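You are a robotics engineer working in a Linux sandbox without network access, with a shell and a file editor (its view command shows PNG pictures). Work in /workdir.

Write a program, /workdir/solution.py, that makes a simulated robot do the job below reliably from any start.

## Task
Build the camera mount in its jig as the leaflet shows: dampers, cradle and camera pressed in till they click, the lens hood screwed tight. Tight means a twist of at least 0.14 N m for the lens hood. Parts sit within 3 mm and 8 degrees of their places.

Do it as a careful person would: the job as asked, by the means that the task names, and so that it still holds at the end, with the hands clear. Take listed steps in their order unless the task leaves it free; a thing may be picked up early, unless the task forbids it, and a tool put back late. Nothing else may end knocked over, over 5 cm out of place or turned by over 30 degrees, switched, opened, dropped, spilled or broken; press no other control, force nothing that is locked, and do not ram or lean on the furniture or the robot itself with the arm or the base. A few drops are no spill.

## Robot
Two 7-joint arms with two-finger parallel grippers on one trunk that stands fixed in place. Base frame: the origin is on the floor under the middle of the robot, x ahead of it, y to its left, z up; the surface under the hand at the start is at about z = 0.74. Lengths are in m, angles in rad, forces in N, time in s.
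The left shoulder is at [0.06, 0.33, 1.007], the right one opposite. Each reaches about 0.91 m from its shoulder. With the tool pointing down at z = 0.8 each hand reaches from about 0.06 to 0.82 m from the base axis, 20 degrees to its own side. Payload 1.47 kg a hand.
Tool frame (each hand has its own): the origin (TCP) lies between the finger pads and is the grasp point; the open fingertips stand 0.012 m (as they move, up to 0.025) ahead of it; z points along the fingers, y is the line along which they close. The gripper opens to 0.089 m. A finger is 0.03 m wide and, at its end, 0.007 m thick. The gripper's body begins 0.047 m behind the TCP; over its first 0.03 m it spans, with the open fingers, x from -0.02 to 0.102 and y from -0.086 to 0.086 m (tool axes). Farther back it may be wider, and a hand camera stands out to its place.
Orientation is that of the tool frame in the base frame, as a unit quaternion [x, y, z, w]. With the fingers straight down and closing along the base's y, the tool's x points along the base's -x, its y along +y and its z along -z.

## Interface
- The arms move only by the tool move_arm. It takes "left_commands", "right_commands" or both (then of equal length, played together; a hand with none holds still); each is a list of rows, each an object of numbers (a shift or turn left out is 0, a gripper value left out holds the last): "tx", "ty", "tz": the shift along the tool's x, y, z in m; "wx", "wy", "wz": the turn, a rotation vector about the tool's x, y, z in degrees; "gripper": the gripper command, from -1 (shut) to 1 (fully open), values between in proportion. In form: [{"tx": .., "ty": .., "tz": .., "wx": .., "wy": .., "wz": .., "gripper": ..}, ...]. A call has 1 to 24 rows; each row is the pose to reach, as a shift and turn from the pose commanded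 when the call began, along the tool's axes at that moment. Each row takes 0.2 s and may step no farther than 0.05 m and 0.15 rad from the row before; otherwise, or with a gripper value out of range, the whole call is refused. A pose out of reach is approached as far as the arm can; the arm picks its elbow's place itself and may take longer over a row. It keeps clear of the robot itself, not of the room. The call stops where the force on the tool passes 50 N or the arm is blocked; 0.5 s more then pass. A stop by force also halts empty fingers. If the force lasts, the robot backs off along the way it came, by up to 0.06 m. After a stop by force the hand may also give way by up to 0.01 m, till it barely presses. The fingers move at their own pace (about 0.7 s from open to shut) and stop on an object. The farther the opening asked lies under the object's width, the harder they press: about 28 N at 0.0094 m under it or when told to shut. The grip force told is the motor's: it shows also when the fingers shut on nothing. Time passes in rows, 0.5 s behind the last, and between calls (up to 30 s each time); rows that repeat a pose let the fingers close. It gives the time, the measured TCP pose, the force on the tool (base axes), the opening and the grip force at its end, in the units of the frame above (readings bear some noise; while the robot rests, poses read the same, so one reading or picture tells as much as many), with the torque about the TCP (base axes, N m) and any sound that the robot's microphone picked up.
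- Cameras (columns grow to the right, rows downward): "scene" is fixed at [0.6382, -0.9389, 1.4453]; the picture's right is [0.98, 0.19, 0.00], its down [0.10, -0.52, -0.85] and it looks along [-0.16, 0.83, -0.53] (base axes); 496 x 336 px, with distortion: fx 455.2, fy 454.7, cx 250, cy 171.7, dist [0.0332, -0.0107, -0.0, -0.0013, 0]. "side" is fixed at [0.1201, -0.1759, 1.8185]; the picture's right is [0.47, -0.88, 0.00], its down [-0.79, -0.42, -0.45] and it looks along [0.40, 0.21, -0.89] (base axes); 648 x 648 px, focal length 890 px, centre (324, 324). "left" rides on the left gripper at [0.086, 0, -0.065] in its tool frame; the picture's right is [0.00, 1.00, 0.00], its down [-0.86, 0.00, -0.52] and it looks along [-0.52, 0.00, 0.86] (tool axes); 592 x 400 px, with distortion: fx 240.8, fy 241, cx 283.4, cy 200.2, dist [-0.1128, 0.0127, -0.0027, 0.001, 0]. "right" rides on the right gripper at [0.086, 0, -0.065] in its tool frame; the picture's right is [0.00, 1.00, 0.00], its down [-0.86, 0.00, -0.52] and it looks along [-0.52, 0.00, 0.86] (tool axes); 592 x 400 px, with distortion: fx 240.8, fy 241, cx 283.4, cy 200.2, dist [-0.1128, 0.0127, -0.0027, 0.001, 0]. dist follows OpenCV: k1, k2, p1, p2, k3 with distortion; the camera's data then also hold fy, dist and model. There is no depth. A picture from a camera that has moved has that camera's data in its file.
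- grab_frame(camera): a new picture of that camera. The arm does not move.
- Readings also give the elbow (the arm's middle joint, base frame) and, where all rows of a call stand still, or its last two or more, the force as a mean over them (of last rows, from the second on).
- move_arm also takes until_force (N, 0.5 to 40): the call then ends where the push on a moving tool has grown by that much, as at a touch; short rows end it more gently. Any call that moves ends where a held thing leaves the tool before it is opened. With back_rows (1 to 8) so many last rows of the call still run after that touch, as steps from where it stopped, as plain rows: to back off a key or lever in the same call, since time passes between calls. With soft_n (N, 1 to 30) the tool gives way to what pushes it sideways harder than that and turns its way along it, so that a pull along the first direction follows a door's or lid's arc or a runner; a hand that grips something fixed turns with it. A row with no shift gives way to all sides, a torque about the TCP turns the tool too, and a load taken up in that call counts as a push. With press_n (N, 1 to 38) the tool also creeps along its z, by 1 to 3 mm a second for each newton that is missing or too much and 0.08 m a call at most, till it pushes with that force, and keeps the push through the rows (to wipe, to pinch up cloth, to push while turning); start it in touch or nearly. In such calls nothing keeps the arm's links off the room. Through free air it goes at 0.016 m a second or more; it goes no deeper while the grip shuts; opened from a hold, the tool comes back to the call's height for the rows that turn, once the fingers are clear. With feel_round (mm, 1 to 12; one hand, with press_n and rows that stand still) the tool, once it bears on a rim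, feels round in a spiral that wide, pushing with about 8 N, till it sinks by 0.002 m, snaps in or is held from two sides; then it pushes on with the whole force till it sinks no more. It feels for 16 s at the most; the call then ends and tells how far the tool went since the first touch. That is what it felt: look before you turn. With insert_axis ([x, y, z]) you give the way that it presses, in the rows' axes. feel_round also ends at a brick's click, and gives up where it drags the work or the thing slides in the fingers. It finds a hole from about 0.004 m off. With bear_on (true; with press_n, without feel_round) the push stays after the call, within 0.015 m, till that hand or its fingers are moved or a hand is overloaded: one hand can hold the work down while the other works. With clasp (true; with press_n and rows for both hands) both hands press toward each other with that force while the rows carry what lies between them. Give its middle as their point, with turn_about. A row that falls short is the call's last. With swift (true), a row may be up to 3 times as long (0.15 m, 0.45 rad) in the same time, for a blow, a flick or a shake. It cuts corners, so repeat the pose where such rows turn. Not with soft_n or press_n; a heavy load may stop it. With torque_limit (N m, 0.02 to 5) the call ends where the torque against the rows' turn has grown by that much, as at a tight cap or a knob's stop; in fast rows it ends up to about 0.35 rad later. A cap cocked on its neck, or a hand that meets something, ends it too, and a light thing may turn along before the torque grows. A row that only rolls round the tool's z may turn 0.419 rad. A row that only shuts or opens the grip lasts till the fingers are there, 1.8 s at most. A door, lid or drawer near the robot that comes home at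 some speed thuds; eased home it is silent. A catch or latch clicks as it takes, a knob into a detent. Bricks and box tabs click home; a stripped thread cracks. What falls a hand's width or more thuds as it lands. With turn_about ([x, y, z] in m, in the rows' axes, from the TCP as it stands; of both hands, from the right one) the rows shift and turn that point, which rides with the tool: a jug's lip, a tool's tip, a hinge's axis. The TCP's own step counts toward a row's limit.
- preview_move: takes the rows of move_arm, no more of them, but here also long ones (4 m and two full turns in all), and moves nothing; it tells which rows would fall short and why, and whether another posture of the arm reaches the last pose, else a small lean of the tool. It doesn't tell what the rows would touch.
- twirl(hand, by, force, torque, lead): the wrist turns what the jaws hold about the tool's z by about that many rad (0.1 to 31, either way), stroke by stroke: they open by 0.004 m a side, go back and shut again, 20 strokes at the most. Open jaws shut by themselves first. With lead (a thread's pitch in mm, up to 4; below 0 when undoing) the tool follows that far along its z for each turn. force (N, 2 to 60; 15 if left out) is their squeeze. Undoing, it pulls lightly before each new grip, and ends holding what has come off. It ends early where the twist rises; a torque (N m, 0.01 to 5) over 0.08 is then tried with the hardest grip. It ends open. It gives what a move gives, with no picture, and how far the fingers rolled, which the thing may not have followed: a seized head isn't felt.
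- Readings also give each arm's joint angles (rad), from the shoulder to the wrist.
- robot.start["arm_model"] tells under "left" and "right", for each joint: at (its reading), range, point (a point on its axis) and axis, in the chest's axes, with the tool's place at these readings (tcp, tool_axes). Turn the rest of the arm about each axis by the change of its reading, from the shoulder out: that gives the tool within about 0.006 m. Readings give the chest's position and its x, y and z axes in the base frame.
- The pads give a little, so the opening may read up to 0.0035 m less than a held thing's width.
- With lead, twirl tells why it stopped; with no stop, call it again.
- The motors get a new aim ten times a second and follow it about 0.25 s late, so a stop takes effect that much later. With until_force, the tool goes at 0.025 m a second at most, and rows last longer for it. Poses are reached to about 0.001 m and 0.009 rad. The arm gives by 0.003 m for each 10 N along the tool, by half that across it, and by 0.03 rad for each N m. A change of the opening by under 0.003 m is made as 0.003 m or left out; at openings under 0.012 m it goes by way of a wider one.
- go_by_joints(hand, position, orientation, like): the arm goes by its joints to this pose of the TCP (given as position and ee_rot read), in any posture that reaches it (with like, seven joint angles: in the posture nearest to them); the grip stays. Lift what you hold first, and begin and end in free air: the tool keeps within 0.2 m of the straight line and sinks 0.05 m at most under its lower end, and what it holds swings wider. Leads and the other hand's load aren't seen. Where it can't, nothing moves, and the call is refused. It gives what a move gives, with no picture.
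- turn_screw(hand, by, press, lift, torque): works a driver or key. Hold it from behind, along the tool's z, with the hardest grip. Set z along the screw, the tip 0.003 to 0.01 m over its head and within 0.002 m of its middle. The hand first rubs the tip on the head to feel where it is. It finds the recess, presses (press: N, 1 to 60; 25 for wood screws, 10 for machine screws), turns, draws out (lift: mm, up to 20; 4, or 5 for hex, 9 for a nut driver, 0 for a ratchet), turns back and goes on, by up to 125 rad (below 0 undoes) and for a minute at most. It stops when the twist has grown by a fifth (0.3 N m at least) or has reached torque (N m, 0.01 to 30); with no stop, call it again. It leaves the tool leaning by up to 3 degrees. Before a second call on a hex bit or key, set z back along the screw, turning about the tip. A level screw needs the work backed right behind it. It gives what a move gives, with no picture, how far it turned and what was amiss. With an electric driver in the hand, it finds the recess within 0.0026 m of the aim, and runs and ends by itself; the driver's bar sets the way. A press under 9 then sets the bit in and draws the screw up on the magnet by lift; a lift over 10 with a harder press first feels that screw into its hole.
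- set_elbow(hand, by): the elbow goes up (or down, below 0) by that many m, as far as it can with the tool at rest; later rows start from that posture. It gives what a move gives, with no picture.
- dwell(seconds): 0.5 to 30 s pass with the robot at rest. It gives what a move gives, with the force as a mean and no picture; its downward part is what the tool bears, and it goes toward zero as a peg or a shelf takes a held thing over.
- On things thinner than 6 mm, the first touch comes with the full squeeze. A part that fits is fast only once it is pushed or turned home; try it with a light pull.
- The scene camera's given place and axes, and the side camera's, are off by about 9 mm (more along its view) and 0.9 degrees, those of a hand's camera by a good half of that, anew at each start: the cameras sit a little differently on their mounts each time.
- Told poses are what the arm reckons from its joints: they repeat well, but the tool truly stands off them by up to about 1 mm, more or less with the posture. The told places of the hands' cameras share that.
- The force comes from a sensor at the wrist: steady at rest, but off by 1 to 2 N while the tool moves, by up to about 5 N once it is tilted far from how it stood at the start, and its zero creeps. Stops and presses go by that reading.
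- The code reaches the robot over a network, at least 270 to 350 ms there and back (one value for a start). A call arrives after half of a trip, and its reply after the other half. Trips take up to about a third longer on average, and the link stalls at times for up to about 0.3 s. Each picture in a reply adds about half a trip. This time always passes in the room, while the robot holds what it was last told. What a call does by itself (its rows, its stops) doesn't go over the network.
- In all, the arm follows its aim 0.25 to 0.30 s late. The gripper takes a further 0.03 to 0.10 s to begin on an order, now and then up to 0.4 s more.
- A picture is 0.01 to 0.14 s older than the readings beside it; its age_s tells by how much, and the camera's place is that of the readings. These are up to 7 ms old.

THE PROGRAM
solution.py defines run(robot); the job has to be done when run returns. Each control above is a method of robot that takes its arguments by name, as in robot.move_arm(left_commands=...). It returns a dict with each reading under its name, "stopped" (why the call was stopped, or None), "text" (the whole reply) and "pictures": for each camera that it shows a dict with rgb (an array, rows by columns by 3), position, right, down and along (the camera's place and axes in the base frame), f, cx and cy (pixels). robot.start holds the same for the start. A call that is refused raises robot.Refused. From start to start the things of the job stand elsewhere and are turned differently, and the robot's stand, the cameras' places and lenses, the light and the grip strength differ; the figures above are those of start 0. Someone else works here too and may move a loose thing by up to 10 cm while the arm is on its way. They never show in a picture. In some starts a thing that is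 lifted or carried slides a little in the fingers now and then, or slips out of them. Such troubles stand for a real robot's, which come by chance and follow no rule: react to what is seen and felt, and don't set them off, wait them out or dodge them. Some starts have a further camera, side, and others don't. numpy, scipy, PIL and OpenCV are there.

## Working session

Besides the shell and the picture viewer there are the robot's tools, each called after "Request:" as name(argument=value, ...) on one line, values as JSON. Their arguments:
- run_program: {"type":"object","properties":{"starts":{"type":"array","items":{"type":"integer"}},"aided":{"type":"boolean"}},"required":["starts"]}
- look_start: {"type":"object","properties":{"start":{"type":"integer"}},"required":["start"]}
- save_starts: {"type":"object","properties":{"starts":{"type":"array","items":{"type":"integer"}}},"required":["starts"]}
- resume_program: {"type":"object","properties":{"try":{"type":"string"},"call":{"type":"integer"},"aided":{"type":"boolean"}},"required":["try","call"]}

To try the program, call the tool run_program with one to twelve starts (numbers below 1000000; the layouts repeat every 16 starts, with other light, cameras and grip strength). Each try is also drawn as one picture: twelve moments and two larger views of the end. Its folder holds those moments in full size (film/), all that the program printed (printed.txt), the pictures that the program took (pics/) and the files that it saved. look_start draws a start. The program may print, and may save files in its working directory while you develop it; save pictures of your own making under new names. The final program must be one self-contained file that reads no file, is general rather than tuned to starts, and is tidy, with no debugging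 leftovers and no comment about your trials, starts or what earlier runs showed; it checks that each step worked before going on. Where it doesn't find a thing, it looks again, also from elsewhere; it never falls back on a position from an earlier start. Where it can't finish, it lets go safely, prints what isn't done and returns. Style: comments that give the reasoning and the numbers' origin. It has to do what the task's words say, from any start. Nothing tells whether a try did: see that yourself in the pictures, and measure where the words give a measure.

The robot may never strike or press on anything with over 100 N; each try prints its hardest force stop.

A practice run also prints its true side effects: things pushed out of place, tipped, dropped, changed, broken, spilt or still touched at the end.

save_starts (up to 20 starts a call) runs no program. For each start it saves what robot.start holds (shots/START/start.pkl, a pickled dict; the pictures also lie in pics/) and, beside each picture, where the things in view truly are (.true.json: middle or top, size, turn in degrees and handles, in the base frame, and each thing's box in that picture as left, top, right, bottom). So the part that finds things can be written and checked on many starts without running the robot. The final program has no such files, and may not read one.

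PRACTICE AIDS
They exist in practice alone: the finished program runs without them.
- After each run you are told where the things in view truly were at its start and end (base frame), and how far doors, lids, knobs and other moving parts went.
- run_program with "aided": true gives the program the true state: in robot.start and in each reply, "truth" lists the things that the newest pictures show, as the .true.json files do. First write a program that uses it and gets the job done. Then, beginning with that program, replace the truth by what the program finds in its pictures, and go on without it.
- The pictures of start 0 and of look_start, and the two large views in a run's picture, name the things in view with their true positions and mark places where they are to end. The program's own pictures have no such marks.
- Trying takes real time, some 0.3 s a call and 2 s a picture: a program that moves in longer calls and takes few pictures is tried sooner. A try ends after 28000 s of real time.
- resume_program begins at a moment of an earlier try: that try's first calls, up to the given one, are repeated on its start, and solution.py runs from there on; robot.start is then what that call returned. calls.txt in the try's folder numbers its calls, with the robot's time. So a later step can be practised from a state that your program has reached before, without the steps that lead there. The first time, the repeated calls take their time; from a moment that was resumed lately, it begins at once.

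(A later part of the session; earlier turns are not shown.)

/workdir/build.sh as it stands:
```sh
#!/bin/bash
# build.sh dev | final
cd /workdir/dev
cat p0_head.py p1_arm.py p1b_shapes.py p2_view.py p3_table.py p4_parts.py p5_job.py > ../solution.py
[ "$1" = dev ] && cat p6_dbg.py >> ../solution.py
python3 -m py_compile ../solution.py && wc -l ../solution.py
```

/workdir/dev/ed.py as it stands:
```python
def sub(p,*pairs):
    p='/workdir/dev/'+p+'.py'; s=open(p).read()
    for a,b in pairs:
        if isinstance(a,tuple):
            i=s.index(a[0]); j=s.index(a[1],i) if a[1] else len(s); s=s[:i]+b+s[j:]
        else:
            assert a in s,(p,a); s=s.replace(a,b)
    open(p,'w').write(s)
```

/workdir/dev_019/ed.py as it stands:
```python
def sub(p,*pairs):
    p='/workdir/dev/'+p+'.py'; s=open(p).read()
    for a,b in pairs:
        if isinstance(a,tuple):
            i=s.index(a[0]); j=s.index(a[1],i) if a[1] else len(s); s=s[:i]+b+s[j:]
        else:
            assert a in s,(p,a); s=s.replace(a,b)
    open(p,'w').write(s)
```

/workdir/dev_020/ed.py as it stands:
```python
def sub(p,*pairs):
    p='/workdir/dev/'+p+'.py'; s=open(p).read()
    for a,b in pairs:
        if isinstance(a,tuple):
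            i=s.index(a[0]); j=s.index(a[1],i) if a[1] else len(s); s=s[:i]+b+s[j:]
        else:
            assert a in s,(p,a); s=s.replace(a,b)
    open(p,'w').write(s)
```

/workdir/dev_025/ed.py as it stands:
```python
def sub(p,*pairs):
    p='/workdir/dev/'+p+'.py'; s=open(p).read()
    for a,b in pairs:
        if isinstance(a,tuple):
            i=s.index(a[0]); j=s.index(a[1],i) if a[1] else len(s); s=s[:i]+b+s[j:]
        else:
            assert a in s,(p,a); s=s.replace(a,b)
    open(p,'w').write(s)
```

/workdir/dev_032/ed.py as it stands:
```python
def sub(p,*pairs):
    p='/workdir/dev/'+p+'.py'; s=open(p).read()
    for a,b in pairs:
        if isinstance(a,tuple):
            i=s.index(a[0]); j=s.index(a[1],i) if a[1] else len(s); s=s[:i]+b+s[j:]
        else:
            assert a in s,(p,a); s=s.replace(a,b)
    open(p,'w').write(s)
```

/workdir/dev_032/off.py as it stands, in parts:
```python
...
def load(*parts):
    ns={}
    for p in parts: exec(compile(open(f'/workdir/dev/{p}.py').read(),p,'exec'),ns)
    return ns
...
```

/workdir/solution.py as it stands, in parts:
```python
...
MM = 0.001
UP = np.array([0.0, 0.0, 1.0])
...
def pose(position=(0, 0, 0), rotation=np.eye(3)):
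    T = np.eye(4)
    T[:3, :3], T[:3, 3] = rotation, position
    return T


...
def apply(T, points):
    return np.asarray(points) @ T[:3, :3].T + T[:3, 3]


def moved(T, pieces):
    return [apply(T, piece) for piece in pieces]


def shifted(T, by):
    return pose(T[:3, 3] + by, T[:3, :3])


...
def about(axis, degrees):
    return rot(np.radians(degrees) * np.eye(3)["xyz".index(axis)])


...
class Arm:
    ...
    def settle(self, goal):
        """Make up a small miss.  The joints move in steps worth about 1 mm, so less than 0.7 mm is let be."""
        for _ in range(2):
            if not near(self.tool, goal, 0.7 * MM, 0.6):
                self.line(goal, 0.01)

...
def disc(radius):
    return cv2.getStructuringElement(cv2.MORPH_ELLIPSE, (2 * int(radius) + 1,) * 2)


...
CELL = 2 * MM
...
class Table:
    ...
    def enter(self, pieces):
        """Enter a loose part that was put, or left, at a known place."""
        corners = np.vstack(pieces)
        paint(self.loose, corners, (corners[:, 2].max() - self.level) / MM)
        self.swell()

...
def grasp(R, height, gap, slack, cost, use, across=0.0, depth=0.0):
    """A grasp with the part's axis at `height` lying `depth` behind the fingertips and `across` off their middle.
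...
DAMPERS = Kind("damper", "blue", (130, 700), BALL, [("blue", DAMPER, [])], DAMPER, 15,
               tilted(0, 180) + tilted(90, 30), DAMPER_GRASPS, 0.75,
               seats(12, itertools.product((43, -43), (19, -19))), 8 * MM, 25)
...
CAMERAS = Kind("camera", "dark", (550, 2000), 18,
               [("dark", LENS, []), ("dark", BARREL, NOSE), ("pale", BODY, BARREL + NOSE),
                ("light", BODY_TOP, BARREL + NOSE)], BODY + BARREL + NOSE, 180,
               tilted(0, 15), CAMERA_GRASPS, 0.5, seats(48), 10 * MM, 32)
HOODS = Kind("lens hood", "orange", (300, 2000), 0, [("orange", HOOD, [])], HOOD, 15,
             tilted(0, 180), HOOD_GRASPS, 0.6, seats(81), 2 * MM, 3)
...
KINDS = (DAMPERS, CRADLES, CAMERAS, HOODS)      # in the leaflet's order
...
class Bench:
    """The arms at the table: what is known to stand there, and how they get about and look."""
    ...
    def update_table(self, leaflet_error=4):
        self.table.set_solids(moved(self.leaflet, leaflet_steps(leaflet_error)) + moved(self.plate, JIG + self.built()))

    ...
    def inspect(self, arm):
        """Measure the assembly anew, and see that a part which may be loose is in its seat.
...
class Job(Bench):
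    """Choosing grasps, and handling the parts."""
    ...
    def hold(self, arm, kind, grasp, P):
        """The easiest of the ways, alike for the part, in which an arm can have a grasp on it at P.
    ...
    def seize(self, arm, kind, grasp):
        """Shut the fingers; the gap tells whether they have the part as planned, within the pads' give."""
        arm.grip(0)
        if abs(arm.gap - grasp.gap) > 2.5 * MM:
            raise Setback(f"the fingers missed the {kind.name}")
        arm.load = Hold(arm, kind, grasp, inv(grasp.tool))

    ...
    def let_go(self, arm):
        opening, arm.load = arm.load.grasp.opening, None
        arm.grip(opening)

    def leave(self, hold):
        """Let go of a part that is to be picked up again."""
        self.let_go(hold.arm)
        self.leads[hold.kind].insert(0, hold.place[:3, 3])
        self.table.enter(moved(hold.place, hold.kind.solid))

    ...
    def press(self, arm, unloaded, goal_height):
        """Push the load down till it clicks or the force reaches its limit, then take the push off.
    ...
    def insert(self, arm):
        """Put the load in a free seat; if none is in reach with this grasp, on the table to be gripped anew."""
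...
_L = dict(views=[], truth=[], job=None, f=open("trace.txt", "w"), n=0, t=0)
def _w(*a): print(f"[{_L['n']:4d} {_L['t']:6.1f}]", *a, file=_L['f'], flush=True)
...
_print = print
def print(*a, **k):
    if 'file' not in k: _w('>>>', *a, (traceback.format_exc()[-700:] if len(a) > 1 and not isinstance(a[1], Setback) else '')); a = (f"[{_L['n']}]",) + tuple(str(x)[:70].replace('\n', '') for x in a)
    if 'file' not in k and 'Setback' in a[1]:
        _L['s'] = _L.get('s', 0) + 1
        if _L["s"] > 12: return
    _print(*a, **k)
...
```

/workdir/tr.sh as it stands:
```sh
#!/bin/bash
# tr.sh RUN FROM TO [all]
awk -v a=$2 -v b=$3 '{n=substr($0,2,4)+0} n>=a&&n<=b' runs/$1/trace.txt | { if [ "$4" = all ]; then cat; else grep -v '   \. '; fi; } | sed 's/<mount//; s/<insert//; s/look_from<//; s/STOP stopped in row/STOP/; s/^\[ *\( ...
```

```bash
cd /workdir && ./tr.sh 044_start4008 225 296 all | grep -v "nudge<press\|view " | cut -c1-190
```

```text
225 . r grip<peek<inspect<_i p[644.8 -177.7 862.8] F[0. 0.3 0.4] Tz0.0 g88.8 q3 0.60 q7 -0.53 
227 . r line<travel<peek<inspect<_i<m p[552.6 -101.5 861.2] F[0. 0. 0.2] Tz0.01 g88.8 q3 0.68 q7 -0.37 
228 fit remeasure share 0.92 moved [0.6 -0.2 0.2] turn [-0. -0. -0.2] plate at [629.5 -108.5 767.8] tilt 0.0 ERR [-0.5 1.5 1.8] truetilt 0 yaw 0.3
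229 . r line<travel<peek<find p[730.2 -95. 851.3] F[0. 0.2 0.3] Tz0.01 g88.8 q3 0.36 q7 0.08 
231 . r line<travel<peek<find p[682.4 14. 850.9] F[0. 0.2 0.3] Tz0.01 g88.8 q3 0.38 q7 0.29 
232 FOUND damper at [748.4 -24.9 761.7] tilt 0.0 ERR [-0.6 1.1 1.7] truetilt 0
232 PICK right damper grasp 1 fit cost 8.1 roll 14 lean 10
233 . r line<travel<close_in<pick p[744.6 -27.3 835.3] F[-0.2 0.5 0.7] Tz0.0 g88.8 q3 0.41 q7 -0.13 
234 . r grip<close_in<pick p[744.9 -27.4 834.4] F[0. 0.3 0.3] Tz0.0 g23.8 q3 0.41 q7 -0.13 
235 fit sight share 1.00 moved [-0.4 0.1 -0. ] turn [-0. 0. 0.9] damper at [748. -24.8 761.7] tilt 0.0 ERR [-1. 1.2 1.7] truetilt 0
236 . r line<settle<close_in<pick p[744.6 -26.7 830.8] F[0. 0.3 0.4] Tz0.01 g23.8 q3 0.42 q7 -0.14 
237 . r line<settle<close_in<pick p[745. -27.6 828.8] F[0.1 0.2 0.3] Tz0.01 g23.8 q3 0.41 q7 -0.14 
238 . r nudge<feel<close_in<pick p[744.8 -27.6 795.8] F[-0. 0.1 0.5] Tz0.01 g23.8 q3 0.41 q7 -0.14 
239 fit sight share 1.00 moved [0.5 0.2 -0. ] turn [-0. -0. -0.] damper at [748.5 -24.5 761.7] tilt 0.0 ERR [-0.5 1.5 1.7] truetilt 0
240 . r grip<seize<pick p[744.8 -27.5 795.9] F[-0. 0.1 0.5] Tz0.01 g7.3 q3 0.41 q7 -0.14 
240 MODE 3 1 aslant
240 INSERT
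241 . r line<travel<_i p[745. -28.2 857.1] F[0. 0.1 -0.2] Tz0.02 g7.3 q3 0.41 q7 -0.15 
242 . r line<travel<_i p[643.2 -65.6 856.3] F[-0.1 0.3 0.4] Tz0.01 g7.3 q3 0.31 q7 0.65 
243 . r line<travel<_i p[644.3 -65.1 852.8] F[-0.2 0.3 0.3] Tz0.01 g7.3 q3 0.31 q7 0.65 
244 fit see_load share 1.00 moved [0.3 -0.8 -1. ] turn [-0. -0. 0.] plate at [648.7 -64.6 817.1] tilt 0.4 ERR [18.7 45.4 51.1] truetilt 0 yaw -89.7
245 . r line<_i p[643.6 -64.9 827.4] F[0.2 0.3 0.4] Tz0.02 g7.3 q3 0.29 q7 0.67 
246 fit see_load share 1.00 moved [0.2 -0.1 -0.7] turn [-0. 0.1 -0. ] plate at [648.1 -64.4 791.5] tilt 0.1 ERR [18.1 45.6 25.5] truetilt 0 yaw -89.8
246 fit drift share 0.91 moved [0.2 -0.3 0. ] turn [-0. 0. -0.] plate at [629.8 -108.8 767.8] tilt 0.0 ERR [-0.2 1.2 1.8] truetilt 0 yaw 0.3
247 . r line<settle<_i p[656.3 -64.3 828.1] F[-0.1 0.3 0.1] Tz0.01 g7.3 q3 0.34 q7 0.53 
248 . r nudge<feel<_i p[657. -65.1 818.9] F[-0.3 -0.4 0. ] Tz0.01 g7.3 q3 0.33 q7 0.53 STOP 11 (right hand): the force on the tool changed by as much as was asked; the command
248 CONTACT damper [0.4 -0.4 3.4]
252 PRESSED damper False 1000.0 [-1.6 -0.9 1.1]
253 . r grip<let_go<leave<_i p[655.8 -65.3 815.6] F[-0.7 -0. 0.7] Tz0.02 g24.1 q3 0.33 q7 0.53 
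253 >>> Setback: the damper did not click 
254 . r recover p[655.8 -65.3 815.6] F[-0.2 0.2 0.4] Tz0.01 g24.1 q3 0.33 q7 0.53 
255 . r line<travel<peek<find p[655.4 -65. 838.6] F[-0.3 0.2 0.4] Tz0.0 g24.1 q3 0.33 q7 0.53 
256 . r line<travel<peek<find p[580.7 -86.4 869.4] F[-0.2 0. 0.3] Tz0.03 g24.1 q3 0.16 q7 1.34 
257 . r grip<peek<find p[580.9 -86. 869.3] F[-0. 0.1 0.4] Tz0.02 g88.8 q3 0.16 q7 1.34 
259 . r line<travel<peek<find p[651.8 11.7 868.4] F[0.1 0.1 0.5] Tz0.01 g88.8 q3 0.15 q7 1.36 
260 FOUND damper at [648.4 -65.8 781.5] tilt 1.1 ERR [-0.6 1.2 2.5] truetilt 0
261 . r line<travel<peek<inspect p[559.6 -124.6 861.3] F[-0.2 -0.1 0.1] Tz0.03 g88.8 q3 0.13 q7 1.35 
263 . r line<travel<peek<inspect p[636.8 -31.5 861.7] F[-0.2 0.2 0.4] Tz0.02 g88.8 q3 0.13 q7 1.40 
264 fit remeasure share 0.87 moved [0.5 -0.3 -0.1] turn [-0. -0. -0.] plate at [630.1 -108.8 767.7] tilt 0.0 ERR [0.1 1.2 1.7] truetilt 0 yaw 0.3
264 PICK right damper grasp 0 fit cost 3.9 roll -23 lean 1
265 . r line<travel<close_in<pick p[649.9 -67.2 843.3] F[0.2 0.2 0.4] Tz0.0 g88.8 q3 0.36 q7 0.53 
266 . r grip<close_in<pick p[649.4 -66.7 843.2] F[-0.2 0.1 0.4] Tz0.01 g23.8 q3 0.36 q7 0.53 
267 fit sight share 1.00 moved [0.5 0.6 0. ] turn [-0. -0. 0.6] damper at [648.9 -65.3 781.5] tilt 1.1 ERR [-0.1 1.7 2.5] truetilt 0
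268 . r line<settle<close_in<pick p[649.2 -65.7 838.4] F[-0.3 0.3 0.7] Tz0.01 g23.8 q3 0.36 q7 0.53 
269 . r nudge<feel<close_in<pick p[649.3 -65.7 815.1] F[-0.1 0.3 0.6] Tz0.01 g23.8 q3 0.35 q7 0.53 
270 fit sight share 0.84 moved [0.3 0.5 0. ] turn [-0. -0. 0.] damper at [649.3 -64.8 781.5] tilt 1.1 ERR [0.3 2.2 2.5] truetilt 0
271 . r line<settle<close_in<pick p[650. -64.8 814.6] F[-0.4 -0.1 0.5] Tz0.01 g23.8 q3 0.35 q7 0.53 
272 . r grip<seize<pick p[650.1 -64.8 814.9] F[-0.3 0.2 0.6] Tz0.01 g7.3 q3 0.35 q7 0.53 
273 . r line<unhook<pick p[648.9 -64.9 815.1] F[-0.3 0.2 0.3] Tz0.01 g7.3 q3 0.34 q7 0.55 
273 MODE 3 2 None
273 INSERT
274 . r line<travel<_i p[648.8 -65.1 856. ] F[-0.2 0. -0.6] Tz0.01 g7.3 q3 0.35 q7 0.53 
275 . r line<travel<_i p[649.2 -65.3 856.1] F[-0.3 0. -0.5] Tz0.01 g7.3 q3 0.39 q7 0.32 
276 . r line<travel<_i p[648.3 -65. 852.1] F[0.1 0.3 -0.4] Tz0.01 g7.3 q3 0.39 q7 0.31 
277 fit see_load share 0.92 moved [0.6 -1.4 -0.7] turn [-0.4 1.2 -0. ] plate at [648.4 -65.9 817.5] tilt 1.4 ERR [23.4 42.1 18.5] truetilt 7 yaw -66.5
278 . r line<_i p[648.3 -65.4 827.2] F[0. 0.1 0.4] Tz0.02 g7.3 q3 0.38 q7 0.33 
279 fit see_load share 1.00 moved [0.2 0. -0.5] turn [-0.3 1. -0. ] plate at [649.3 -65.2 792.5] tilt 0.8 ERR [27.3 37.8 20.5] truetilt 6 yaw -61.5
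279 fit drift share 0.00 moved [0. 0. 0.] turn [0. 0. 0.] plate at [630.1 -108.8 767.7] tilt 0.0 ERR [8.1 -5.8 -4.3] truetilt 6 yaw 13.3
280 . r line<settle<_i p[646.6 -64.3 828.7] F[0.1 0.2 0.2] Tz0.01 g7.3 q3 0.38 q7 0.34 
281 . r line<settle<_i p[646.8 -65.3 826.7] F[0.1 0.2 0.2] Tz0.01 g7.3 q3 0.38 q7 0.34 
282 . r nudge<feel<_i p[646.4 -65.2 822. ] F[0.2 0.3 1.2] Tz0.01 g7.3 q3 0.38 q7 0.34 STOP 7 (right hand): the force on the tool changed by as much as was asked; the commanded
282 CONTACT damper [-0.2 -0.4 7.4]
285 PRESSED damper False 0.0 [0.1 -0.4 7.1]
286 . r insert<_i p[649.1 -64.5 817. ] F[-0. -0.3 7.4] Tz-0.03 g7.3 q3 0.36 q7 0.33 
286 CONTACT damper [2.2 0.4 2.4]
293 PRESSED damper False 1000.0 [2.7 -0.3 1.9]
294 . r grip<let_go<leave<_i p[648.8 -65.2 817.4] F[-0.2 0.1 0.8] Tz0.0 g24.1 q3 0.36 q7 0.33 
294 >>> Setback: the damper did not click 
295 . r recover p[648.9 -65.2 817.6] F[-0.1 0.1 0.3] Tz0.0 g24.1 q3 0.36 q7 0.33 
296 . r line<travel<peek<find p[650.7 -69.7 831.5] F[-0.2 0.1 0.4] Tz0.0 g24.1 q3 0.36 q7 0.33 
```

```bash
cd /workdir && cat > tmp/e51.py <<'E'
import sys; sys.path.insert(0,'/workdir/dev')
from ed import sub
sub('p5_job',
 ('''        self.fitted = []                # (kind, seat) of the parts that are in
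''','''        self.fitted = []                # (kind, seat) of the parts that are in
        self.unclicked = None           # the seat of the last of them, as long as that has not clicked
'''),
 ('''        That is a hood which has had no turn yet.  What clicked is fast unless it was heard to
        pop out, and must not be pulled at: the plate would come out of the jig with it.
''','''        That is one which has neither clicked nor been turned.  Any other is fast unless it was heard
        to pop out, and must not be pulled at: the plate would come out of the jig with it.
'''),
 ('(popped or kind is HOODS and not self.screwed)','(popped or seat is self.unclicked and not self.screwed)'),
 (('    def leave(self','    def see_load'),''),
 ('''        self.leave(hold)

    def put_away''','''        self.let_go(arm)
        self.leads[hold.kind].insert(0, hold.place[:3, 3])
        self.table.enter(moved(hold.place, hold.kind.solid))

    def put_away'''),
 ('self.leads[CAMERAS] += bulky[:1]','self.leads[CAMERAS] += bulky[:1 + self.setbacks]'),
 (('        if not arm.clicked and kind is not HOODS:','    def mount'),'''        self.let_go(arm)
        self.fitted.append((kind, hold.seat))
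        self.unclicked = hold.seat
        self.update_table()
        # Even half in, a part sticks enough to lift the plate out of its jig.  So one that has not
        # clicked is gripped anew where it stands, which sets it straight, and pressed again.
        for _ in range(2):
            if not arm.clicked and kind is not HOODS:   # the hood is only set on its thread
                arm.settle(shifted(self.plate @ seat @ load.grasp.tool, drift + UP * 3 * MM))
                self.seize(arm, kind, load.grasp)
                self.press(arm, unloaded, height)
                self.let_go(arm)
        if arm.clicked:
            self.unclicked = None
        elif kind is not HOODS:
            print(f"The {kind.name} was pressed three times, but no click was heard.")
        self.inspect(arm)

'''),
)
sub('p3_table',
 ('''        """The middles of the loose things that are over 30 mm tall and, unlike a damper, as broad."""
        labels, count = ndimage.label(ndimage.binary_opening(self.loose > 30, disc(0.014 / CELL)))
''','''        """The middles of the loose things that are over 30 mm tall and, unlike a damper, as broad."""
        labels, count = ndimage.label(ndimage.binary_opening(self.loose > self.solid.clip(30), disc(0.014 / CELL)))
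'''))
E
python3 tmp/e51.py && cat > dev/probe12.py <<'E'

_P=dict(n={},mode=None)
_ins,_press,_drift,_lg=Job.insert,Job.press,Bench.drift,Job.let_go
_PUSH={k:k.push for k in KINDS}
def _i(s,arm):
    n=len(s.fitted); k=_P['n'][n]=_P['n'].get(n,0)+1
    kind=arm.load.kind
    _P['mode']=None if k>1 else {0:'aslant',1:'weak',2:'deaf',3:'aslant',4:'weak',5:'aslant'}.get(n)
    if _P['mode'] in ('aslant','weak'): kind.push=5 if _P['mode']=='weak' else 7
    _P['presses']=0
    _w('MODE',n,k,_P['mode'])
    try: return _ins(s,arm)
    finally:
        kind.push=_PUSH[kind]
        _print(n,k,_P['mode'],_P['presses'],arm.clicked,[(t['centre'][2],t['tilt']) for t in _L['truth'] or [] if t['name']=='hanger plate'],end=' | ')
def _l(s,arm):
    for k in KINDS: k.push=_PUSH[k]
    return _lg(s,arm)
def _p(s,arm,*a):
    r=_press(s,arm,*a); _P['presses']+=1
    if _P['mode']=='deaf': arm.clicked=False
    return r
def _d(s,view):
    r=_drift(s,view)
    arm=view.arm
    if _P['mode']=='aslant':
        low=apply(arm.load.place,[0,0,-0.020 if arm.load.kind is DAMPERS else -0.026])
        arm.load.place=pose(low,about('y',(13 if arm.load.kind is DAMPERS else 5)*(1 if len(s.fitted)%2 else -1)))@pose(-low)@arm.load.place
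    return r
Job.insert,Bench.drift,Job.let_go,Job.press=_i,_d,_l,_p
E
./build.sh dev && cat dev/probe12.py >> solution.py && python3 -m py_compile solution.py
```

```text
1836 ../solution.py
```

Request:
run_program(starts=[4000,4004,4008,4013,4005,4006], aided=true)

```text
start 4000: the program ran to its end; ended at 816 s after 422 calls; force stops 0; side effects: none; picture: runs/045_start4000/film.png
truly, at the start (base frame, m): rubber damper middle [0.655, 0.236, 0.76], turned 63.0 degrees; rubber damper middle [0.431, 0.067, 0.76], turned 152.0 degrees; rubber damper middle [0.742, 0.134, 0.76], turned 13.0 degrees; rubber damper middle [0.529, 0.206, 0.76], turned 10.0 degrees; camera cradle middle [0.561, -0.196, 0.747], turned -64.0 degrees; mapping camera middle [0.672, -0.07, 0.766], turned 32.0 degrees; lens hood middle [0.463, 0.139, 0.749], turned -135.0 degrees; cradle rest middle [0.55, -0.1, 0.747], turned -90.0 degrees; hanger plate middle [0.58, 0.09, 0.764], turned -90.0 degrees; damper holder middle [0.565, 0.295, 0.747], turned -90.0 degrees
truly, at the end (base frame, m): rubber damper middle [0.6, 0.133, 0.778], turned 61.0 degrees; rubber damper middle [0.562, 0.133, 0.778], turned -169.0 degrees; rubber damper middle [0.598, 0.047, 0.778], turned 151.0 degrees; rubber damper middle [0.56, 0.047, 0.778], turned -13.0 degrees; camera cradle middle [0.58, 0.09, 0.792], turned 89.0 degrees; mapping camera middle [0.58, 0.09, 0.814], turned 89.0 degrees; lens hood middle [0.58, 0.09, 0.844], turned -107.0 degrees
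0 1 aslant 2 True [(0.764, 0)] | 1 1 weak 2 True [(0.764, 0)] | [169] The damper was pressed three times, but no click was heard.
2 1 deaf 3 False [(0.764, 0)] | 3 1 aslant 2 True [(0.764, 0)] | 4 1 weak 0 False [(0.764, 0)] | [234] Setback: the right arm was stopped (stopped in row 3 (right hand): the held thi
4 2 None 1 True [(0.764, 0)] | 5 1 aslant 2 True [(0.764, 0)] | 6 1 None 1 False [(0.764, 0)] | [422] The camera mount is built.
[422] sim 816 s, cpu 35 s, 96 views

start 4004: the program ran to its end; ended at 786 s after 400 calls; force stops 0; side effects: none; picture: runs/045_start4004/film.png
truly, at the start (base frame, m): rubber damper middle [0.743, 0.3, 0.76], turned 115.0 degrees; rubber damper middle [0.44, 0.162, 0.76], turned 83.0 degrees; rubber damper middle [0.759, 0.397, 0.76], turned -15.0 degrees; rubber damper middle [0.524, 0.126, 0.76], turned -16.0 degrees; camera cradle middle [0.655, -0.262, 0.747], turned 99.0 degrees; mapping camera middle [0.801, -0.187, 0.766], turned 159.0 degrees; lens hood middle [0.728, 0.083, 0.749], turned 7.0 degrees; damper holder middle [0.615, 0.295, 0.747], turned -90.0 degrees; hanger plate middle [0.63, 0.09, 0.764], turned -90.0 degrees
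truly, at the end (base frame, m): rubber damper middle [0.648, 0.047, 0.778], turned 96.0 degrees; rubber damper middle [0.65, 0.133, 0.778], turned 92.0 degrees; rubber damper middle [0.612, 0.133, 0.778], turned -17.0 degrees; rubber damper middle [0.61, 0.047, 0.778], turned -20.0 degrees; camera cradle middle [0.63, 0.09, 0.792], turned -91.0 degrees; mapping camera middle [0.63, 0.09, 0.814], turned -91.0 degrees; lens hood middle [0.63, 0.09, 0.844], turned -32.0 degrees
0 1 aslant 2 True [(0.764, 0)] | 1 1 weak 2 True [(0.764, 0)] | [177] The damper was pressed three times, but no click was heard.
2 1 deaf 3 False [(0.764, 0)] | 3 1 aslant 2 True [(0.764, 0)] | 4 1 weak 2 True [(0.764, 0)] | 5 1 aslant 2 True [(0.764, 0)] | 6 1 None 1 False [(0.764, 0)] | [400] The camera mount is built.
[400] sim 786 s, cpu 32 s, 80 views

start 4008: the program ran to its end; ended at 769 s after 386 calls; force stops 0; side effects: none; picture: runs/045_start4008/film.png
truly, at the start (base frame, m): rubber damper middle [0.736, -0.131, 0.76], turned 73.0 degrees; rubber damper middle [0.73, -0.195, 0.76], turned -127.0 degrees; rubber damper middle [0.725, -0.085, 0.76], turned 39.0 degrees; rubber damper middle [0.749, -0.026, 0.76], turned 48.0 degrees; camera cradle middle [0.45, -0.124, 0.747], turned -151.0 degrees; mapping camera middle [0.702, -0.36, 0.766], turned 149.0 degrees; lens hood middle [0.494, 0.102, 0.749], turned -147.0 degrees; damper holder middle [0.615, 0.095, 0.747], turned -90.0 degrees; hanger plate middle [0.63, -0.11, 0.764], turned -90.0 degrees; cradle rest middle [0.6, -0.3, 0.747], turned -90.0 degrees
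truly, at the end (base frame, m): rubber damper middle [0.648, -0.153, 0.778], turned 21.0 degrees; rubber damper middle [0.612, -0.067, 0.778], turned -154.0 degrees; rubber damper middle [0.61, -0.153, 0.778], turned 0.0 degrees; rubber damper middle [0.65, -0.067, 0.778], turned 15.0 degrees; camera cradle middle [0.63, -0.11, 0.792], turned -91.0 degrees; mapping camera middle [0.63, -0.11, 0.814], turned -91.0 degrees; lens hood middle [0.63, -0.11, 0.844], turned -172.0 degrees
0 1 aslant 2 True [(0.764, 0)] | 1 1 weak 2 True [(0.764, 0)] | [185] The damper was pressed three times, but no click was heard.
2 1 deaf 3 False [(0.764, 0)] | 3 1 aslant 2 True [(0.764, 0)] | 4 1 weak 2 True [(0.764, 0)] | 5 1 aslant 3 True [(0.764, 0)] | 6 1 None 1 False [(0.764, 0)] | [386] The camera mount is built.
[386] sim 768 s, cpu 28 s, 78 views

start 4013: the program ran to its end; ended at 749 s after 395 calls; force stops 0; side effects: none; picture: runs/045_start4013/film.png
truly, at the start (base frame, m): rubber damper middle [0.69, 0.198, 0.76], turned -4.0 degrees; rubber damper middle [0.737, 0.011, 0.76], turned 64.0 degrees; rubber damper middle [0.674, 0.357, 0.76], turned -33.0 degrees; rubber damper middle [0.756, 0.139, 0.76], turned -135.0 degrees; camera cradle middle [0.496, 0.088, 0.747], turned -172.0 degrees; mapping camera middle [0.752, -0.062, 0.766], turned -106.0 degrees; lens hood middle [0.519, -0.031, 0.749], turned -127.0 degrees; cradle rest middle [0.6, -0.15, 0.747], turned -90.0 degrees; hanger plate middle [0.63, 0.04, 0.764], turned -90.0 degrees; damper holder middle [0.615, 0.245, 0.747], turned -90.0 degrees
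truly, at the end (base frame, m): rubber damper middle [0.612, 0.083, 0.778], turned -5.0 degrees; rubber damper middle [0.648, -0.003, 0.778], turned 50.0 degrees; rubber damper middle [0.61, -0.003, 0.778], turned -34.0 degrees; rubber damper middle [0.65, 0.083, 0.778], turned -159.0 degrees; camera cradle middle [0.63, 0.04, 0.792], turned 89.0 degrees; mapping camera middle [0.63, 0.04, 0.814], turned -91.0 degrees; lens hood middle [0.63, 0.04, 0.844], turned -121.0 degrees
0 1 aslant 2 True [(0.764, 0)] | 1 1 weak 2 True [(0.764, 0)] | [181] The damper was pressed three times, but no click was heard.
2 1 deaf 3 False [(0.764, 0)] | 3 1 aslant 2 True [(0.764, 0)] | 4 1 weak 2 True [(0.764, 0)] | 5 1 aslant 2 True [(0.764, 0)] | 6 1 None 1 False [(0.764, 0)] | [395] The camera mount is built.
[395] sim 749 s, cpu 29 s, 80 views

start 4005: the program ran to its end; ended at 922 s after 452 calls; force stops 0; side effects: none; picture: runs/045_start4005/film.png
truly, at the start (base frame, m): rubber damper middle [0.734, -0.183, 0.76], turned 153.0 degrees; rubber damper middle [0.657, -0.18, 0.76], turned -96.0 degrees; rubber damper middle [0.707, 0.2, 0.76], turned 80.0 degrees; rubber damper middle [0.55, -0.184, 0.76], turned 9.0 degrees; camera cradle middle [0.497, 0.006, 0.747], turned 25.0 degrees; mapping camera middle [0.685, -0.252, 0.766], turned -40.0 degrees; lens hood middle [0.771, -0.003, 0.749], turned -31.0 degrees; damper holder middle [0.615, 0.145, 0.747], turned -90.0 degrees; hanger plate middle [0.63, -0.06, 0.764], turned -90.0 degrees
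truly, at the end (base frame, m): rubber damper middle [0.65, -0.017, 0.778], turned 153.0 degrees; rubber damper middle [0.612, -0.017, 0.778], turned -45.0 degrees; rubber damper middle [0.61, -0.103, 0.778], turned 110.0 degrees; rubber damper middle [0.648, -0.103, 0.778], turned 8.0 degrees; camera cradle middle [0.63, -0.06, 0.792], turned 89.0 degrees; mapping camera middle [0.63, -0.06, 0.814], turned 89.0 degrees; lens hood middle [0.63, -0.06, 0.844], turned 5.0 degrees
0 1 aslant 2 True [(0.764, 0)] | 1 1 weak 2 True [(0.764, 0)] | [185] The damper was pressed three times, but no click was heard.
2 1 deaf 3 False [(0.764, 0)] | 3 1 aslant 0 False [(0.764, 0)] | [220] Setback: the left arm fell short of its goal
3 2 None 1 True [(0.764, 0)] | 4 1 weak 2 True [(0.764, 0)] | 5 1 aslant 2 True [(0.764, 0)] | 6 1 None 1 False [(0.764, 0)] | [452] The camera mount is built.
[452] sim 922 s, cpu 34 s, 90 views

start 4006: the program ran to its end; ended at 856 s after 443 calls; force stops 0; side effects: none; picture: runs/045_start4006/film.png
truly, at the start (base frame, m): rubber damper middle [0.653, 0.114, 0.76], turned -87.0 degrees; rubber damper middle [0.49, 0.067, 0.76], turned 98.0 degrees; rubber damper middle [0.468, -0.002, 0.76], turned -107.0 degrees; rubber damper middle [0.697, 0.168, 0.76], turned -37.0 degrees; camera cradle middle [0.523, -0.215, 0.76], turned -119.0 degrees; mapping camera middle [0.699, -0.093, 0.766], turned -78.0 degrees; lens hood middle [0.659, 0.245, 0.749], turned -28.0 degrees; damper holder middle [0.565, 0.195, 0.747], turned -90.0 degrees; hanger plate middle [0.58, -0.01, 0.764], turned -90.0 degrees; cradle rest middle [0.55, -0.2, 0.747], turned -90.0 degrees
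truly, at the end (base frame, m): rubber damper middle [0.6, 0.033, 0.778], turned -100.0 degrees; rubber damper middle [0.562, 0.033, 0.778], turned 132.0 degrees; rubber damper middle [0.56, -0.053, 0.778], turned -105.0 degrees; rubber damper middle [0.598, -0.053, 0.778], turned -3.0 degrees; camera cradle middle [0.58, -0.01, 0.792], turned -91.0 degrees; mapping camera middle [0.58, -0.01, 0.814], turned -91.0 degrees; lens hood middle [0.58, -0.01, 0.844], turned -55.0 degrees
0 1 aslant 2 True [(0.764, 0)] | 1 1 weak 2 True [(0.764, 0)] | [191] The damper was pressed three times, but no click was heard.
2 1 deaf 3 False [(0.764, 0)] | 3 1 aslant 2 True [(0.764, 0)] | 4 1 weak 2 True [(0.764, 0)] | [295] Setback: the camera is not where it was
5 1 aslant 2 False [(0.764, 0)] | [330] Setback: the camera stays on the rim
5 2 None 1 True [(0.764, 0)] | 6 1 None 1 False [(0.764, 0)] | [443] The camera mount is built.
[443] sim 856 s, cpu 48 s, 97 views
```

```bash
cd /workdir && ./tr.sh 045_start4005 206 221 all | grep -v "view " | cut -c1-170; ./build.sh final; awk 'length>120' solution.py; python3 -m pyflakes solution.py 2>&1 | head; grep -n "def insert" -A52 solution.py
```

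```text
206 . l line<settle<close_in<pick p[706.2 199.3 827.8] F[-0.6 0. 0.2] Tz0.01 g23.6 q3 0.15 q7 0.02 
207 . l line<settle<close_in<pick p[707.2 200.6 826.4] F[-0.3 0. 0.2] Tz0.01 g23.6 q3 0.14 q7 0.02 
208 . l nudge<feel<close_in<pick p[706.8 200.2 794.1] F[-0.6 -0.1 0.1] Tz0.0 g23.6 q3 0.14 q7 0.02 
209 fit sight share 0.97 moved [0. 0.2 0. ] turn [-0. 0. -0.1] damper at [706.5 200.1 761. ] tilt 0.0 ERR [-0.5 0.1 1. ] truetilt 0
210 . l grip<seize<pick p[706.8 200.2 794.1] F[-0.6 -0.1 0.2] Tz0.0 g7.2 q3 0.14 q7 0.02 
210 MODE 3 1 aslant
210 INSERT
211 . l line<travel<_i p[706.4 200.3 856.4] F[0.2 0.2 0. ] Tz0.0 g7.2 q3 0.14 q7 0.02 
212 . l line<travel<_i p[657. 200.6 855.2] F[-0.4 -0.2 0.4] Tz0.0 g7.2 q3 0.15 q7 0.04 
213 . l line<travel<_i p[560.3 -103.3 856.7] F[-0.6 -0.2 0.2] Tz0.01 g7.2 q3 0.21 q7 0.80 
214 . l line<travel<_i p[611.2 -102.9 856.9] F[-0.5 -0.2 -0.1] Tz0.01 g7.2 q3 0.18 q7 0.74 
215 . l line<travel<_i p[611.4 -104. 850.2] F[-0.4 -0.5 0.1] Tz0.0 g7.2 q3 0.18 q7 0.74 
216 fit see_load share 1.00 moved [-0. -0.5 0.1] turn [-0. 1.1 -0. ] plate at [610.8 -104.3 816.7] tilt 1.0 ERR [-19.2 -44.3 50.7] truetilt 0 yaw 89.8
217 . l line<_i p[611.2 -102.8 825.7] F[-0.9 -0.2 0. ] Tz0.0 g7.2 q3 0.18 q7 0.75 
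218 fit see_load share 1.00 moved [0.3 0. -0.4] turn [-0. 1.5 0. ] plate at [611.5 -103. 791.3] tilt 1.7 ERR [-18.5 -43. 25.3] truetilt 0 yaw 89.8
218 fit drift share 0.94 moved [0.1 0.3 -0. ] turn [-0. -0. -0.] plate at [629.8 -59.8 766.8] tilt 0.0 ERR [-0.2 0.2 0.8] truetilt 0 yaw -0.2
219 . l line<settle<_i p[615.7 -101.6 824.9] F[-0.4 0. -0.1] Tz0.0 g7.2 q3 0.17 q7 0.68 
220 . l line<settle<_i p[614.3 -100.6 824.7] F[-0.6 -0.2 0.1] Tz0.0 g7.2 q3 0.18 q7 0.68 
220 >>> Setback: the left arm fell short of its goal 
221 . l recover p[614.3 -100.6 824.7] F[-0.6 -0.2 0.1] Tz0.0 g7.2 q3 0.18 q7 0.68 
221 SETDOWN left damper grasp ? fit cost 1.7 roll 4 lean 10 [430. 80. 760.4]
1759 ../solution.py
python3.13: No module named pyflakes
1602:    def insert(self, arm):
1603-        """Put the load in a free seat; if none is in reach with this grasp, on the table to be gripped anew."""
1604-        load, kind = arm.load, arm.load.kind
1605-        hold = self.hold_at_seat(arm, kind, load.grasp)
1606-        if hold is None:
1607-            return self.put_away(arm)
1608-        seat, height = inv(self.plate) @ hold.place, hold.place[2, 3]
1609-
1610-        def over_rim(by):
1611-            return shifted(self.plate @ seat @ inv(load.place), UP * (kind.lead_in + by))
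1612-
1613-        self.travel(arm, over_rim(0.03))
1614-        arm.clicked, unloaded = False, arm.force
1615-        self.see_load(arm)
1616-        arm.line(over_rim(0.005), 0.012)
1617-        drift = self.drift(self.see_load(arm))
1618-        arm.settle(shifted(over_rim(0.005), drift))
1619-        arm.feel(-UP * (kind.lead_in + 0.007), 1.3 * MM)
1620-        if not self.press(arm, unloaded, height):
1621-            arm.rows([np.eye(4)] * 3, press_n=10, feel_round=3.5, insert_axis=(arm.tool[:3, :3].T @ -UP).tolist())
1622-            if not self.press(arm, unloaded, height):
1623-                raise Setback(f"the {kind.name} stays on the rim")
1624-        self.let_go(arm)
1625-        self.fitted.append((kind, hold.seat))
1626-        self.unclicked = hold.seat
1627-        self.update_table()
1628-        # Even half in, a part sticks enough to lift the plate out of its jig.  So one that has not
1629-        # clicked is gripped anew where it stands, which sets it straight, and pressed again.
1630-        for _ in range(2):
1631-            if not arm.clicked and kind is not HOODS:   # the hood is only set on its thread
1632-                arm.settle(shifted(self.plate @ seat @ load.grasp.tool, drift + UP * 3 * MM))
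1633-                self.seize(arm, kind, load.grasp)
1634-                self.press(arm, unloaded, height)
1635-                self.let_go(arm)
1636-        if arm.clicked:
1637-            self.unclicked = None
1638-        elif kind is not HOODS:
1639-            print(f"The {kind.name} was pressed three times, but no click was heard.")
1640-        self.inspect(arm)
1641-
1642-    def mount(self, kind):
1643-        """Fit one part; one that can't be fitted from where it lies is first set down in the open."""
1644-        P = self.find(kind)
1645-        endings = {(arm, grasp): self.hold_at_seat(arm, kind, grasp)
1646-                   for arm in self.arms.values() for grasp in kind.grasps if grasp.use == "fit"}
1647-        pick = self.plan(kind, P, endings)
1648-        if pick:
1649-            fitter = self.arms[OTHER[pick.arm.name]] if pick.grasp.use == "pass" else pick.arm
1650-            if fitter is not self.measured_by:
1651-                self.inspect(fitter)
1652-            self.pick(pick)
1653-            self.insert(self.hand_over(pick.arm) if pick.grasp.use == "pass" else pick.arm)
1654-        elif not (self.shift(kind, P, endings) or kind is DAMPERS and self.drag(P)):
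```

```bash
cd /workdir && cp solution.py final_046.py && mkdir -p bak046 && cp dev/p[0-5]*.py bak046/ && ls runs | grep -c "start60[0-9][0-9]$"; md5sum solution.py
```

```text
0
67667c495d3278631e2af34a77d01e96  solution.py
```

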